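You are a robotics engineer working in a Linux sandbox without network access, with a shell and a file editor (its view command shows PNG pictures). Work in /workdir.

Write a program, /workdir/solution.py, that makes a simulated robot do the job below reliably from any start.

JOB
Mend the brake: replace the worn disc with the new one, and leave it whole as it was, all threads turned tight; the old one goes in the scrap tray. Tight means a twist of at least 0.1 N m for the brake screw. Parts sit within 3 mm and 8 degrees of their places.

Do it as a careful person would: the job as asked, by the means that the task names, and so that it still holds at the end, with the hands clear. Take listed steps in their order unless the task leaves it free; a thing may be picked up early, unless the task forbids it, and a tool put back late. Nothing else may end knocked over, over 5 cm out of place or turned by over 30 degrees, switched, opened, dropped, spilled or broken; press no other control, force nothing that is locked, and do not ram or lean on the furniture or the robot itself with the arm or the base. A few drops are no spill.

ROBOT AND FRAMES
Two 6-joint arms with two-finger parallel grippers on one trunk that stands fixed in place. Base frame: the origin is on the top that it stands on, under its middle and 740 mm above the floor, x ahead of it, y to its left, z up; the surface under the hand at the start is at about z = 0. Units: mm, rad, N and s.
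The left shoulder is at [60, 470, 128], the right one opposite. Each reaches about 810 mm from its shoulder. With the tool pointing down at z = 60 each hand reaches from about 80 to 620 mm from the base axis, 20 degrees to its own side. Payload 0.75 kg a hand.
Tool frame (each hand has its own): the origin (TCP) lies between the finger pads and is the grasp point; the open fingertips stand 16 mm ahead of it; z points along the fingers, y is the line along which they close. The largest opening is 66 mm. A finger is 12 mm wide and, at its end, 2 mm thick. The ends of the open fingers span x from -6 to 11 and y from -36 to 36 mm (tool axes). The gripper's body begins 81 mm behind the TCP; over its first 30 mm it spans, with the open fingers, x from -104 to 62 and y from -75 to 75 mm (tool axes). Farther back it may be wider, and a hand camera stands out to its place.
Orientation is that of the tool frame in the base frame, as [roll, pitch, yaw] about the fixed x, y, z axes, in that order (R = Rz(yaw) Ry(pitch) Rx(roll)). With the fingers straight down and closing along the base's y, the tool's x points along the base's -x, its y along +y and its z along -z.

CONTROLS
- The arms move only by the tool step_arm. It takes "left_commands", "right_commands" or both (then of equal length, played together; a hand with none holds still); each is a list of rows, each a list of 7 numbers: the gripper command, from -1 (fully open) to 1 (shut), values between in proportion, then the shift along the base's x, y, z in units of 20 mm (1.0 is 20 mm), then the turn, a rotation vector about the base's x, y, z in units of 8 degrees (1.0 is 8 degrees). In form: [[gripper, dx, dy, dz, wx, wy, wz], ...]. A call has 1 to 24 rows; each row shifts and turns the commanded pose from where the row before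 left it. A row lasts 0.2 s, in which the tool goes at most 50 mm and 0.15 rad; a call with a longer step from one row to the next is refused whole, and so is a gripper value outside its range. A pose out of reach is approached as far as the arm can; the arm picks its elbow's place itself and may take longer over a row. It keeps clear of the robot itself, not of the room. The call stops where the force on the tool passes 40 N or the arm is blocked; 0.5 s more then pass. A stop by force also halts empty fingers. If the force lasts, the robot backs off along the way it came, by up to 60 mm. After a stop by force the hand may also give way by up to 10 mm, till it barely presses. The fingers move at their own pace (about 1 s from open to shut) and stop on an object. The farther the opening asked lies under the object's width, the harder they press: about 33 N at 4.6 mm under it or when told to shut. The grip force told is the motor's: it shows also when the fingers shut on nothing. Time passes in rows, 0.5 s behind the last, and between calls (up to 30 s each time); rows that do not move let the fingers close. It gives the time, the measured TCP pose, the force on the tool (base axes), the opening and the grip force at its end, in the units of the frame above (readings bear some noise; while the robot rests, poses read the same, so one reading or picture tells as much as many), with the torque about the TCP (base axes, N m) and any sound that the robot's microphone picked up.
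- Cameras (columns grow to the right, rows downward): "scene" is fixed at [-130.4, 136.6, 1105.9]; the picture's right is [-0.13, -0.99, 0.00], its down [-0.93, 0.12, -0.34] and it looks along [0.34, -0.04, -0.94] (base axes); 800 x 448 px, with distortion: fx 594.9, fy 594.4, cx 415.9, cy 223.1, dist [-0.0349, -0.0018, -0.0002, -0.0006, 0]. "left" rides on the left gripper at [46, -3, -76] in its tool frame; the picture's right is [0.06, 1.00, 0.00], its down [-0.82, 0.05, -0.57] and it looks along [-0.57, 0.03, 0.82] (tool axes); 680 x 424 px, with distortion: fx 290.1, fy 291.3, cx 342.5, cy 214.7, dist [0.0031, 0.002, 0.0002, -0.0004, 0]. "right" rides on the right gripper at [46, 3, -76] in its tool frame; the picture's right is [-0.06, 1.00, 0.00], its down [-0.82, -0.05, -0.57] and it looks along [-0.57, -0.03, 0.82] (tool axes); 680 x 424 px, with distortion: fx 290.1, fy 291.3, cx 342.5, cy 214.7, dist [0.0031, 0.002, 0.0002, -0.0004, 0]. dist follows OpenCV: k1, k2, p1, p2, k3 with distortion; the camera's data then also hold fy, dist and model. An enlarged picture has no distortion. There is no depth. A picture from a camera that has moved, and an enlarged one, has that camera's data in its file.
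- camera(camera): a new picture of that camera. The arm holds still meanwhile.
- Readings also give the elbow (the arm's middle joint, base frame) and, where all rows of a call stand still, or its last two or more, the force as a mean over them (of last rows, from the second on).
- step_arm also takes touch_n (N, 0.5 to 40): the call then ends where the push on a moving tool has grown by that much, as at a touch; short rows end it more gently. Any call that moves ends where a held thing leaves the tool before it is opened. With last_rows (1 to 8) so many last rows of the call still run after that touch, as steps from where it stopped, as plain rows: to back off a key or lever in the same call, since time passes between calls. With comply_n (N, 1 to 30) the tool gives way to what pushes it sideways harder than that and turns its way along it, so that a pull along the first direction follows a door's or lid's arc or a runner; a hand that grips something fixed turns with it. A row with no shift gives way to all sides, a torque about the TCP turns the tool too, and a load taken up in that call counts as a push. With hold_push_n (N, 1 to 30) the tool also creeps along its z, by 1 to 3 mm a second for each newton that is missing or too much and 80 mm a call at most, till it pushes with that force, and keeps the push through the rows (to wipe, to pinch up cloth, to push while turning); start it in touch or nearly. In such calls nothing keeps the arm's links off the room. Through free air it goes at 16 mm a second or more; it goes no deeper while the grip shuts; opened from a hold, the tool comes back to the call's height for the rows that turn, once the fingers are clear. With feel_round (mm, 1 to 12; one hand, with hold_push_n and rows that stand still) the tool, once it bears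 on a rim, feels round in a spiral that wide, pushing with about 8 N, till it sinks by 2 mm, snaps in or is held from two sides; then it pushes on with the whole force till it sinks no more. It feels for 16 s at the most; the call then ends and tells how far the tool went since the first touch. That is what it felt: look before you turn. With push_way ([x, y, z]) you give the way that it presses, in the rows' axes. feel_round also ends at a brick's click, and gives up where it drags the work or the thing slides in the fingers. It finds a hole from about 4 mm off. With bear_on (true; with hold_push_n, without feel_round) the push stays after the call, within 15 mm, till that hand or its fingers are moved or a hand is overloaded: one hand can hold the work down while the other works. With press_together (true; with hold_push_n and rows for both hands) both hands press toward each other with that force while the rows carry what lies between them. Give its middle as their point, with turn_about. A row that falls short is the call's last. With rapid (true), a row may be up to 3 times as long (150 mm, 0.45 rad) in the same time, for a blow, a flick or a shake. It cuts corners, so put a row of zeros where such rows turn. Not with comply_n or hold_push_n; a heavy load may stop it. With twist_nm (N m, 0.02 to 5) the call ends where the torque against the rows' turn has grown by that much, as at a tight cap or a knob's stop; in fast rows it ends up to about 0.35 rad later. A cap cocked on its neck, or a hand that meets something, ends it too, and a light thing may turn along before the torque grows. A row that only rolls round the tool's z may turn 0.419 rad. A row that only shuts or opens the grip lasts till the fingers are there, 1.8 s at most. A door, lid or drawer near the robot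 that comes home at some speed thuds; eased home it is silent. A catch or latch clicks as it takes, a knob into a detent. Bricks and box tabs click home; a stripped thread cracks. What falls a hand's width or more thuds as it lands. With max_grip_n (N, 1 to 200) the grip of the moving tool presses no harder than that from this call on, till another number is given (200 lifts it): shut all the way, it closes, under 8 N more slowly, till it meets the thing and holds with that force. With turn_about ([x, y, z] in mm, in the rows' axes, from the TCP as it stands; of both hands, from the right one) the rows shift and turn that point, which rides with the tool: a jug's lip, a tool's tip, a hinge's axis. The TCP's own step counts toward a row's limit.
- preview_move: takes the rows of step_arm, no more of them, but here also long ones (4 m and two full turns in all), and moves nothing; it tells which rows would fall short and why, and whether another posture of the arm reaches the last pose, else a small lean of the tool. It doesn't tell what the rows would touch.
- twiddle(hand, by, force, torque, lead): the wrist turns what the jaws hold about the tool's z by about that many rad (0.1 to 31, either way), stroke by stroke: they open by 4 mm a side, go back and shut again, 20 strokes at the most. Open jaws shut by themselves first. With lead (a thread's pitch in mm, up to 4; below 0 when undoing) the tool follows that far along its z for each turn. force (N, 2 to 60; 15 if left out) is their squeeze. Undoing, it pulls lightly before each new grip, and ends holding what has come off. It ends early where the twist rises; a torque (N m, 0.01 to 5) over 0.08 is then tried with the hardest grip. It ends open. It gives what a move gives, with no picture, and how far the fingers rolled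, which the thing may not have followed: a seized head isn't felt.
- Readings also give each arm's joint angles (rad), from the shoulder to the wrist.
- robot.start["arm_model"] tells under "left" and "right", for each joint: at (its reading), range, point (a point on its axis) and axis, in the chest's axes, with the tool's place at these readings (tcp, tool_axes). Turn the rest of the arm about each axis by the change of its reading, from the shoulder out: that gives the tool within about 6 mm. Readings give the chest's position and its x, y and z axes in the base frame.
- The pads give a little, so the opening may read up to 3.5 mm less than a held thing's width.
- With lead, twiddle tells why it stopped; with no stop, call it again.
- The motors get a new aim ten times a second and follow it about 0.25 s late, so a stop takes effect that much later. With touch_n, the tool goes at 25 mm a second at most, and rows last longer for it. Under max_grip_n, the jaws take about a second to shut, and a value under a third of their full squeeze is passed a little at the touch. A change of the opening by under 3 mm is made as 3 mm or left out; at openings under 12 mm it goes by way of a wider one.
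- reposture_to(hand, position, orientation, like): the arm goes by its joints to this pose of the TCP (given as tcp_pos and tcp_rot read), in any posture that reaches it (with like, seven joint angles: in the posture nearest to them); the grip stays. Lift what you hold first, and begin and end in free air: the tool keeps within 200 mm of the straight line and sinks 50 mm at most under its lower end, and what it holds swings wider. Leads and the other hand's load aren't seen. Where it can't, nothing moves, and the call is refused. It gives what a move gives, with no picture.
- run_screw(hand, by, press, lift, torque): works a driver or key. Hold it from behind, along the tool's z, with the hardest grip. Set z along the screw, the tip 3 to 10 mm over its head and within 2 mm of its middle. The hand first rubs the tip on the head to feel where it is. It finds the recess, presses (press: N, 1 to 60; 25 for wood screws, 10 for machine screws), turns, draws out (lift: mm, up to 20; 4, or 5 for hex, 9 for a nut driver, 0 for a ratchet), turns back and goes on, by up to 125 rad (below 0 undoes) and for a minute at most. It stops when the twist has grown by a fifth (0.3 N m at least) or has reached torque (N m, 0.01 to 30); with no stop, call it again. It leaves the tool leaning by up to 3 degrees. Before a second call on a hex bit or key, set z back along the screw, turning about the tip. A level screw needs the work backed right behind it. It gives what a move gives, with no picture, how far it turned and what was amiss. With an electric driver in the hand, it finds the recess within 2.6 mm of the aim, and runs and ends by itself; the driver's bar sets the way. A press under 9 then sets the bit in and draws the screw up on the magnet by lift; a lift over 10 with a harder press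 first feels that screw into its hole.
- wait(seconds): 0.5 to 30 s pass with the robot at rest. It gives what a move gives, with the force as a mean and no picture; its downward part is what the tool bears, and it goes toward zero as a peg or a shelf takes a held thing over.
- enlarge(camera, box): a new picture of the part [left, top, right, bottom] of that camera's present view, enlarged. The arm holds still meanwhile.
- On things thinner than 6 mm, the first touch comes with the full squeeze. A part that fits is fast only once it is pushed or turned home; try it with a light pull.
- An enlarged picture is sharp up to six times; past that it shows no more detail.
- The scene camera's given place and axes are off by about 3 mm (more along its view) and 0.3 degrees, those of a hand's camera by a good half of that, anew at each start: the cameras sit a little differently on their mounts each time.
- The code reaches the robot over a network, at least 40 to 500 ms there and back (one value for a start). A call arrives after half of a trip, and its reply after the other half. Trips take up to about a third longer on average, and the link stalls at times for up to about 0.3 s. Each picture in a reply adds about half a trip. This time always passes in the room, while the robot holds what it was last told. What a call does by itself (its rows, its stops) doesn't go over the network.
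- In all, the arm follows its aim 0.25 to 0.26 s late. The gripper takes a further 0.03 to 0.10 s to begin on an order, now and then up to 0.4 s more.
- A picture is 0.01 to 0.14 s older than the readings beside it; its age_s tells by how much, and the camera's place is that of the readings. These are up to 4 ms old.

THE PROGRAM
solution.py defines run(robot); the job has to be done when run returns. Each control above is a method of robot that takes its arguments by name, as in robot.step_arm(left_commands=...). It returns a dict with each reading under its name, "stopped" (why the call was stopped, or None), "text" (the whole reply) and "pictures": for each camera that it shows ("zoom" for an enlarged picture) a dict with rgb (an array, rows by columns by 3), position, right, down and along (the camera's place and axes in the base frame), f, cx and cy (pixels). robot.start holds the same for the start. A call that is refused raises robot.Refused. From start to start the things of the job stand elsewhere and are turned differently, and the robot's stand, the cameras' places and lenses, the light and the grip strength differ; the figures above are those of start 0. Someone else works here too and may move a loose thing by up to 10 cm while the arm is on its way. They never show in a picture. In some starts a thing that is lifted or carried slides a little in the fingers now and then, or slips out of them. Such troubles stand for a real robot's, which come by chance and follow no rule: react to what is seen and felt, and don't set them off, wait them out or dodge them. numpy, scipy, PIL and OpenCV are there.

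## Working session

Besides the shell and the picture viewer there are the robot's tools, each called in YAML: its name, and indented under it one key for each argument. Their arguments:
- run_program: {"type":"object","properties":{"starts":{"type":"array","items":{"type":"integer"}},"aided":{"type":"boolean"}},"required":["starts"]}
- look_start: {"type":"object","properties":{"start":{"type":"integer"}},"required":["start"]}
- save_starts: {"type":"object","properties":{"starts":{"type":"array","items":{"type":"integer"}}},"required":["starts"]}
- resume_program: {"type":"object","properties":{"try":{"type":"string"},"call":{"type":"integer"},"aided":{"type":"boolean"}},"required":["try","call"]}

Start 0 reads:
clock: 0.0
left_tcp_pos: [396.3, 471.1, 281.5]
left_tcp_rot: [-3.142, -0.019, 3.14]
left_ft_force: [0.1, -0.8, -0.2]
left_torque: [0.02, -0.02, -0.03]
left_grip_width: 66.0
left_grasp_force: 0.1
left_joint angles: [-0.003, -0.051, 0.0, 1.45, 0.0, 1.761, -0.005]
left_elbow: [104.9, 470.0, 431.1]
right_tcp_pos: [308.5, -393.0, 288.0]
right_tcp_rot: [-3.135, -0.016, -3.142]
right_ft_force: [0.2, 1.2, -0.4]
right_torque: [0.02, 0.03, 0.06]
right_grip_width: 66.0
right_grasp_force: 0.1
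right_joint angles: [0.302, -0.298, 0.0, 1.682, -0.002, 1.773, 0.3]
right_elbow: [30.1, -478.9, 432.1]
chest position: [0.1, -0.1, 128.0]
chest axes: [[1.0, 0.0, 0.0], [0.0, 1.0, 0.0], [0.0, 0.0, 1.0]]
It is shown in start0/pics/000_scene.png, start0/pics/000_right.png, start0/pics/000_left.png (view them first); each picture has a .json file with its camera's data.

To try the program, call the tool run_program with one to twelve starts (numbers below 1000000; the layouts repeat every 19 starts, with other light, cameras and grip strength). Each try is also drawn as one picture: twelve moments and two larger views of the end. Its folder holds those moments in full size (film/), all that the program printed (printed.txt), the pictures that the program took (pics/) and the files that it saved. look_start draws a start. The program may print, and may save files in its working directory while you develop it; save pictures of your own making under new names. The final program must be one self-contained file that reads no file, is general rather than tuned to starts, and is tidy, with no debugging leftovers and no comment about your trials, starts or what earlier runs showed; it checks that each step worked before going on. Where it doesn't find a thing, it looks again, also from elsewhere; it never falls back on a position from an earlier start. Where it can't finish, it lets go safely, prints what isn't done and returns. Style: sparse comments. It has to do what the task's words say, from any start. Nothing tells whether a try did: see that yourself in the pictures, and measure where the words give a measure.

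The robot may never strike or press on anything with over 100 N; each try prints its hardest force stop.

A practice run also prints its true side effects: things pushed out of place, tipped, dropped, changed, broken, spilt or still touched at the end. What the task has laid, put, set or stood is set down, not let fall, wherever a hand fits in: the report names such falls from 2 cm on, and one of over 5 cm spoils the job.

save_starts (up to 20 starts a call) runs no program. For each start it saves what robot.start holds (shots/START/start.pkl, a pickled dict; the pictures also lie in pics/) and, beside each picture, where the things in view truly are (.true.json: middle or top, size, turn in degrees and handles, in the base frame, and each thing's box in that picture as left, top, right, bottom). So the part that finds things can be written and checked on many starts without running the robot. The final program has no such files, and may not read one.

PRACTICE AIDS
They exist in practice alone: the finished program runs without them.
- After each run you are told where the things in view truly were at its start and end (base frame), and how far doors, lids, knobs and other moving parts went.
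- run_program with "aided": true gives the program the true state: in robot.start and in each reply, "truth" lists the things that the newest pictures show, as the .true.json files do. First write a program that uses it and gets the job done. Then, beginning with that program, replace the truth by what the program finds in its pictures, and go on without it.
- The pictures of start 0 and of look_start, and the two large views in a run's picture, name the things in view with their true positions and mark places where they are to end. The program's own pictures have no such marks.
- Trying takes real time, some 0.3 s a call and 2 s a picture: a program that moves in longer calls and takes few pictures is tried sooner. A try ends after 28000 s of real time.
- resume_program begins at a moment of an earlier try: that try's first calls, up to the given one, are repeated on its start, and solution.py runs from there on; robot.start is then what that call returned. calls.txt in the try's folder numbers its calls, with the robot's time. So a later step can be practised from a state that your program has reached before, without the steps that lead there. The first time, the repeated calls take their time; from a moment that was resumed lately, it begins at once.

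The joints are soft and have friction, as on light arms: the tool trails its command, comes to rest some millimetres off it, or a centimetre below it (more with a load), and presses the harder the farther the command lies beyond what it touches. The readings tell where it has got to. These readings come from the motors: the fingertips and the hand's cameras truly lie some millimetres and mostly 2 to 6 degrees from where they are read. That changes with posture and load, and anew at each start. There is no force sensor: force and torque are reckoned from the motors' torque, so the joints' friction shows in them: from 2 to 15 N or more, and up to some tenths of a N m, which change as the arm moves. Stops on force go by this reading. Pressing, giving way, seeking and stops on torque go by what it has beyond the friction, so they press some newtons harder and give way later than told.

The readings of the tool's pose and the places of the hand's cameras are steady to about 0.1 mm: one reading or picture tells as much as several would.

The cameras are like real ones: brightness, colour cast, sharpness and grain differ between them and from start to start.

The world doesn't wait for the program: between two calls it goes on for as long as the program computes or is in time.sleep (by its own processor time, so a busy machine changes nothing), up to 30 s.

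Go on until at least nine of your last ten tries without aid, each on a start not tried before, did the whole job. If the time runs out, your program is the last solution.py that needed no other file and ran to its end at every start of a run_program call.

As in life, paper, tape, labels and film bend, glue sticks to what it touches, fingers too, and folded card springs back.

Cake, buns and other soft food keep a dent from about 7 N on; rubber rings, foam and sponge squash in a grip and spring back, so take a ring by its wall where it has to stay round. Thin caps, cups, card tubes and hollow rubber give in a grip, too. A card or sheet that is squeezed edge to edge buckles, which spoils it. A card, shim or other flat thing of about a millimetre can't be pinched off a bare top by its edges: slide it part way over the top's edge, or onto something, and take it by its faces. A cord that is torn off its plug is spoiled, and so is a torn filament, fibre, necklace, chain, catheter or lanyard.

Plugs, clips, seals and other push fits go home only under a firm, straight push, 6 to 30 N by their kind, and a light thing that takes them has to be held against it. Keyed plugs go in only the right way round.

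```bash
cd /workdir; ls -laR . | head -50; cat start0/pics/*.json; nproc; free -g; python3 -c "import cv2, scipy, numpy; print(cv2.__version__, scipy.__version__, numpy.__version__)"
```

```text
.:
total 16
drwxr-xr-x  4 agent agent 4096 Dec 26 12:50 .
drwxr-xr-x 22 root  root  4096 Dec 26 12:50 ..
drwxr-xr-x  2 agent agent 4096 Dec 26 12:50 pics
drwxr-xr-x  3 agent agent 4096 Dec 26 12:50 start0

./pics:
total 8
drwxr-xr-x 2 agent agent 4096 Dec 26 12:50 .
drwxr-xr-x 4 agent agent 4096 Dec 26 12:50 ..

./start0:
total 12
drwxr-xr-x 3 agent agent 4096 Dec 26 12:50 .
drwxr-xr-x 4 agent agent 4096 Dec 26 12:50 ..
drwxr-xr-x 2 agent agent 4096 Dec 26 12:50 pics

./start0/pics:
total 1156
drwxr-xr-x 2 agent agent   4096 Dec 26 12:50 .
drwxr-xr-x 3 agent agent   4096 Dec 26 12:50 ..
-rw-r--r-- 1 agent agent    272 Jan  1  1970 000_left.json
-rw-r--r-- 1 agent agent 346251 Jan  1  1970 000_left.png
-rw-r--r-- 1 agent agent    273 Jan  1  1970 000_right.json
-rw-r--r-- 1 agent agent 349868 Jan  1  1970 000_right.png
-rw-r--r-- 1 agent agent    278 Jan  1  1970 000_scene.json
-rw-r--r-- 1 agent agent 460450 Jan  1  1970 000_scene.png
{"position": [350.8, 467.3, 358.2], "right": [-0.0582, 0.9983, 0.0016], "down": [0.8277, 0.0474, 0.5591], "along": [0.5581, 0.0339, -0.8291], "f": 290.1, "cx": 342.5, "cy": 214.7, "fy": 291.3, "dist": [0.0031, 0.002, 0.0002, -0.0004, 0], "model": "radial", "age_s": 0.027}{"position": [264.4, -389.6, 365.4], "right": [0.0599, 0.9982, -0.0066], "down": [0.8257, -0.0458, 0.5622], "along": [0.5608, -0.039, -0.827], "f": 290.1, "cx": 342.5, "cy": 214.7, "fy": 291.3, "dist": [0.0031, 0.002, 0.0002, -0.0004, 0], "model": "radial", "age_s": 0.044}{"position": [-130.4, 136.6, 1105.9], "right": [-0.1277, -0.9918, 0.0], "down": [-0.9313, 0.1199, -0.3441], "along":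 [0.3412, -0.0439, -0.9389], "f": 594.9, "cx": 415.9, "cy": 223.1, "fy": 594.4, "dist": [-0.0349, -0.0018, -0.0002, -0.0006, 0], "model": "radial", "age_s": 0.04}2
               total        used        free      shared  buff/cache   available
Mem:               3           0           3           0           0           3
Swap:              0           0           0
4.12.0 1.16.1 2.3.5
```

View /workdir/start0/pics/000_scene.png

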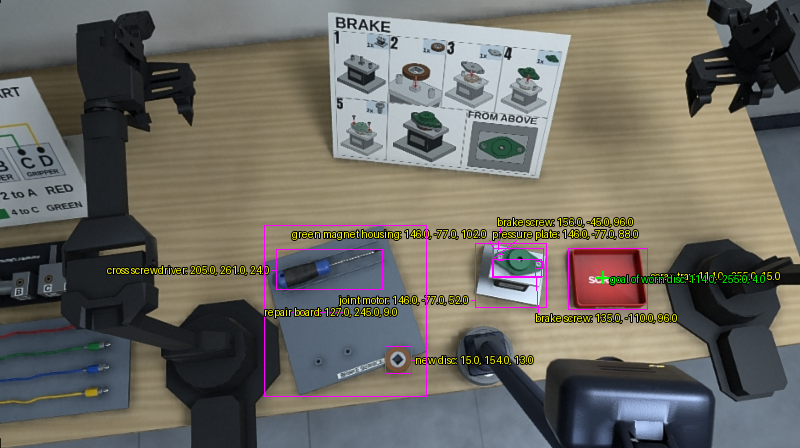

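View /workdir/start0/pics/000_right.png

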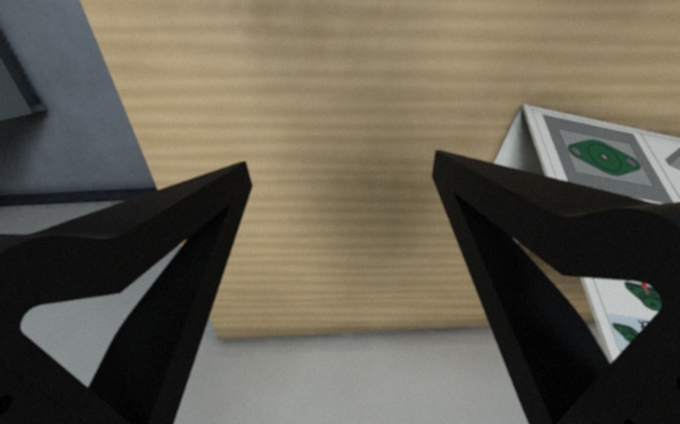

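View /workdir/start0/pics/000_left.png

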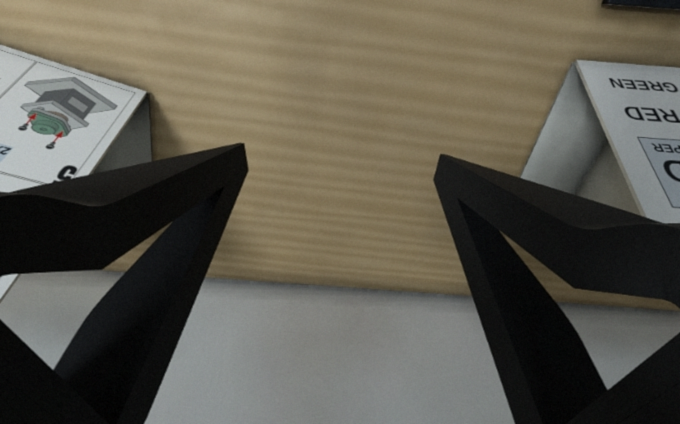

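save_starts:
  starts: [0,1,2,3,4,5,6,7,8,9,10,11,12,13,14,15,16,17,18]

```text
shots/0: start.pkl, pics/000_scene.true.json, pics/000_right.true.json, pics/000_left.true.json
shots/1: start.pkl, pics/000_scene.true.json, pics/000_right.true.json, pics/000_left.true.json
shots/2: start.pkl, pics/000_scene.true.json, pics/000_right.true.json, pics/000_left.true.json
shots/3: start.pkl, pics/000_scene.true.json, pics/000_right.true.json, pics/000_left.true.json
shots/4: start.pkl, pics/000_scene.true.json, pics/000_right.true.json, pics/000_left.true.json
shots/5: start.pkl, pics/000_scene.true.json, pics/000_right.true.json, pics/000_left.true.json
shots/6: start.pkl, pics/000_scene.true.json, pics/000_right.true.json, pics/000_left.true.json
shots/7: start.pkl, pics/000_scene.true.json, pics/000_right.true.json, pics/000_left.true.json
shots/8: start.pkl, pics/000_scene.true.json, pics/000_right.true.json, pics/000_left.true.json
shots/9: start.pkl, pics/000_scene.true.json, pics/000_right.true.json, pics/000_left.true.json
shots/10: start.pkl, pics/000_scene.true.json, pics/000_right.true.json, pics/000_left.true.json
shots/11: start.pkl, pics/000_scene.true.json, pics/000_right.true.json, pics/000_left.true.json
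shots/12: start.pkl, pics/000_scene.true.json, pics/000_right.true.json, pics/000_left.true.json
shots/13: start.pkl, pics/000_scene.true.json, pics/000_right.true.json, pics/000_left.true.json
shots/14: start.pkl, pics/000_scene.true.json, pics/000_right.true.json, pics/000_left.true.json
shots/15: start.pkl, pics/000_scene.true.json, pics/000_right.true.json, pics/000_left.true.json
shots/16: start.pkl, pics/000_scene.true.json, pics/000_right.true.json, pics/000_left.true.json
shots/17: start.pkl, pics/000_scene.true.json, pics/000_right.true.json, pics/000_left.true.json
shots/18: start.pkl, pics/000_scene.true.json, pics/000_right.true.json, pics/000_left.true.json
```

look_start:
  start: 1

```text
clock: 0.0
left_tcp_pos: [348.8, 52.6, 235.4]
left_tcp_rot: [3.124, -0.012, 3.136]
left_ft_force: [0.7, -0.8, 0.6]
left_torque: [0.08, 0.02, -0.01]
left_grip_width: 65.9
left_grasp_force: 0.1
left_joint angles: [0.965, 0.665, 0.0, 0.538, 0.0, 1.962, 0.958]
left_elbow: [192.0, 279.1, 327.0]
right_tcp_pos: [269.9, -229.4, 329.5]
right_tcp_rot: [-3.128, -0.012, -3.138]
right_ft_force: [-0.3, 0.4, 0.3]
right_torque: [0.01, 0.02, -0.02]
right_grip_width: 65.9
right_grasp_force: 0.1
right_joint angles: [0.853, -0.066, 0.0, 1.304, 0.002, 1.923, 0.85]
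right_elbow: [85.9, -440.2, 431.0]
chest position: [-0.0, 0.1, 128.1]
chest axes: [[1.0, 0.0004, 0.0], [-0.0004, 1.0, 0.0], [0.0, 0.0, 1.0]]
pictures: runs/002_start1/pics/000_scene.png, runs/002_start1/pics/000_right.png, runs/002_start1/pics/000_left.png
```

```bash
cd /workdir; cat shots/0/pics/000_scene.true.json; echo; python3 -c "
import pickle
d=pickle.load(open('shots/0/start.pkl','rb'))
for k,v in d.items():
    if k=='pictures':
        for c,p in v.items(): print(c,{a:(b if a!='rgb' else b.shape) for a,b in p.items()})
    else: print(k,repr(v))
"
python3 -c "
from PIL import Image
for g in range(5):
    im=Image.new('RGB',(1600,896))
    for i in range(4):
        s=g*4+i
        if s>18: break
        im.paste(Image.open(f'shots/{s}/pics/000_scene.png'),((i%2)*800,(i//2)*448))
    im.save(f'pics/m{g}.png')
"
```

```text
{"time_s": 0.0, "things": [{"name": "joint motor", "centre": [146.0, -77.0, 52.0], "size": [120.0, 100.0, 104.0], "yaw": -109.0, "tilt": 0, "foot_top_z": [0.0, 104.0], "box": [475, 243, 546, 307]}, {"name": "new disc", "centre": [15.0, 154.0, 13.0], "size": [46.0, 46.0, 8.0], "yaw": -54.0, "tilt": 0, "foot_top_z": [9.0, 17.0], "box": [385, 346, 411, 373]}, {"name": "pressure plate", "centre": [146.0, -77.0, 88.0], "size": [88.0, 50.0, 8.0], "yaw": -109.0, "tilt": 0, "foot_top_z": [84.0, 92.0], "box": [492, 259, 541, 277]}, {"name": "green magnet housing", "centre": [146.0, -77.0, 102.0], "size": [88.0, 50.0, 20.0], "yaw": -109.0, "tilt": 0, "foot_top_z": [92.0, 112.0], "box": [493, 248, 543, 276]}, {"name": "brake screw", "centre": [156.0, -45.0, 96.0], "size": [11.0, 11.0, 15.0], "yaw": -109.0, "tilt": 0, "foot_top_z": [88.0, 103.0], "box": [497, 254, 503, 260]}, {"name": "brake screw", "centre": [135.0, -110.0, 96.0], "size": [11.0, 11.0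, 15.0], "yaw": -109.0, "tilt": 0, "foot_top_z": [88.0, 103.0], "box": [535, 261, 542, 268]}, {"name": "scrap tray", "top": [114.0, -255.0, 4.0], "size": [120.0, 100.0], "yaw": -97.0}, {"name": "scrap tray", "centre": [114.0, -255.0, 15.0], "size": [130.0, 110.0, 30.0], "yaw": -97.0, "tilt": 0, "foot_top_z": [0.0, 30.0], "box": [568, 248, 647, 309]}, {"name": "cross screwdriver", "centre": [205.0, 261.0, 24.0], "size": [204.0, 34.0, 31.0], "yaw": -78.0, "tilt": 0, "foot_top_z": [9.0, 40.0], "handles": [[193.0, 316.0, 24.0]], "box": [276, 249, 382, 289]}, {"name": "repair board", "centre": [127.0, 245.0, 9.0], "size": [240.0, 260.0, 17.0], "yaw": -78.0, "tilt": 0, "foot_top_z": [0.0, 17.0], "box": [264, 225, 426, 396]}]}
stopped None
text 'clock: 0.0\nleft_tcp_pos: [396.3, 471.1, 281.5]\nleft_tcp_rot: [-3.142, -0.019, 3.14]\nleft_ft_force: [0.1, -0.8, -0.2]\nleft_torque: [0.02, -0.02, -0.03]\nleft_grip_width: 66.0\nleft_grasp_force: 0.1\nleft_joint angles: [-0.003, -0.051, 0.0, 1.45, 0.0, 1.761, -0.005]\nleft_elbow: [104.9, 470.0, 431.1]\nright_tcp_pos: [308.5, -393.0, 288.0]\nright_tcp_rot: [-3.135, -0.016, -3.142]\nright_ft_force: [0.2, 1.2, -0.4]\nright_torque: [0.02, 0.03, 0.06]\nright_grip_width: 66.0\nright_grasp_force: 0.1\nright_joint angles: [0.302, -0.298, 0.0, 1.682, -0.002, 1.773, 0.3]\nright_elbow: [30.1, -478.9, 432.1]\nchest position: [0.1, -0.1, 128.0]\nchest axes: [[1.0, 0.0, 0.0], [0.0, 1.0, 0.0], [0.0, 0.0, 1.0]]'
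clock 0.0
left_tcp_pos [396.3, 471.1, 281.5]
left_tcp_rot [-3.142, -0.019, 3.14]
left_ft_force [0.1, -0.8, -0.2]
left_torque [0.02, -0.02, -0.03]
left_grip_width 66.0
left_grasp_force 0.1
left_joint angles [-0.003, -0.051, 0.0, 1.45, 0.0, 1.761, -0.005]
left_elbow [104.9, 470.0, 431.1]
right_tcp_pos [308.5, -393.0, 288.0]
right_tcp_rot [-3.135, -0.016, -3.142]
right_ft_force [0.2, 1.2, -0.4]
right_torque [0.02, 0.03, 0.06]
right_grip_width 66.0
right_grasp_force 0.1
right_joint angles [0.302, -0.298, 0.0, 1.682, -0.002, 1.773, 0.3]
right_elbow [30.1, -478.9, 432.1]
chest position [0.1, -0.1, 128.0]
chest axes [[1.0, 0.0, 0.0], [0.0, 1.0, 0.0], [0.0, 0.0, 1.0]]
scene {'position': array([-130.4,  136.6, 1105.9]), 'right': array([-0.1277, -0.9918,  0.    ]), 'down': array([-0.9313,  0.1199, -0.3441]), 'along': array([ 0.3412, -0.0439, -0.9389]), 'f': 594.9, 'cx': 415.9, 'cy': 223.1, 'fy': 594.4, 'dist': array([-0.0349, -0.0018, -0.0002, -0.0006,  0.    ]), 'model': 'radial', 'age_s': 0.04, 'rgb': (448, 800, 3)}
right {'position': array([ 264.4, -389.6,  365.4]), 'right': array([ 0.0599,  0.9982, -0.0066]), 'down': array([ 0.8257, -0.0458,  0.5622]), 'along': array([ 0.5608, -0.039 , -0.827 ]), 'f': 290.1, 'cx': 342.5, 'cy': 214.7, 'fy': 291.3, 'dist': array([ 0.0031,  0.002 ,  0.0002, -0.0004,  0.    ]), 'model': 'radial', 'age_s': 0.044, 'rgb': (424, 680, 3)}
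left {'position': array([350.8, 467.3, 358.2]), 'right': array([-0.0582,  0.9983,  0.0016]), 'down': array([0.8277, 0.0474, 0.5591]), 'along': array([ 0.5581,  0.0339, -0.8291]), 'f': 290.1, 'cx': 342.5, 'cy': 214.7, 'fy': 291.3, 'dist': array([ 0.0031,  0.002 ,  0.0002, -0.0004,  0.    ]), 'model': 'radial', 'age_s': 0.027, 'rgb': (424, 680, 3)}
arm_model {'left': {'at': [-0.00367, -0.04992, 0.0, 1.45124, 0.0007, 1.76051, -0.00576], 'range': [[-3.05433, 3.05433], [-1.81514, 1.22173], [0.0, 0.0], [0.03491, 3.10669], [-3.05433, 3.05433], [-1.8326, 2.19911], [-3.05433, 3.05433]], 'point': [[60.0, 470.0, -48.0], [60.0, 470.0, 0.0], [60.0, 470.0, 0.0], [104.5, 470.2, 302.6], [301.6, 470.9, 336.4], [400.2, 471.3, 353.2], [398.1, 471.2, 248.5]], 'axis': [[0.0, 0.0, -1.0], [-0.0037, 1.0, 0.0], [0.0, 0.0, 0.0], [-0.0037, 1.0, 0.0], [-0.9857, -0.0037, -0.1687], [-0.0036, 1.0, -0.0006], [0.0202, 0.0007, 0.9998]], 'slides': [False, False, False, False, False, False, False], 'tcp': [396.3, 471.1, 153.5], 'tool_axes': [[-0.9998, 0.0014, 0.0194], [0.0014, 1.0, -0.0007], [-0.0194, -0.0007, -0.9998]]}, 'right': {'at': [0.30177, -0.29793, 0.0, 1.68337, -0.00122, 1.77413, 0.30055], 'range': [[-3.05433, 3.05433], [-1.81514, 1.22173], [0.0, 0.0], [0.03491, 3.10669], [-3.05433, 3.05433], [-1.8326, 2.19911], [-3.05433, 3.05433]], 'point': [[60.0, -470.0, -48.0], [60.0, -470.0, 0.0], [60.0, -470.0, 0.0], [30.3, -479.3, 304.3], [217.9, -420.8, 341.2], [311.8, -391.6, 359.6], [310.0, -392.3, 254.9]], 'axis': [[0.0, 0.0, 1.0], [-0.2972, 0.9548, 0.0], [0.0, 0.0, 0.0], [-0.2972, 0.9548, 0.0], [0.9384, 0.2921, 0.1844], [-0.297, 0.9549, -0.0012], [-0.0167, -0.0064, -0.9998]], 'slides': [False, False, False, False, False, False, False], 'tcp': [308.5, -392.9, 159.9], 'tool_axes': [[-0.9999, -0.0002, 0.0159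], [-0.0003, 1.0, -0.0064], [-0.0159, -0.0064, -0.9999]]}}
```

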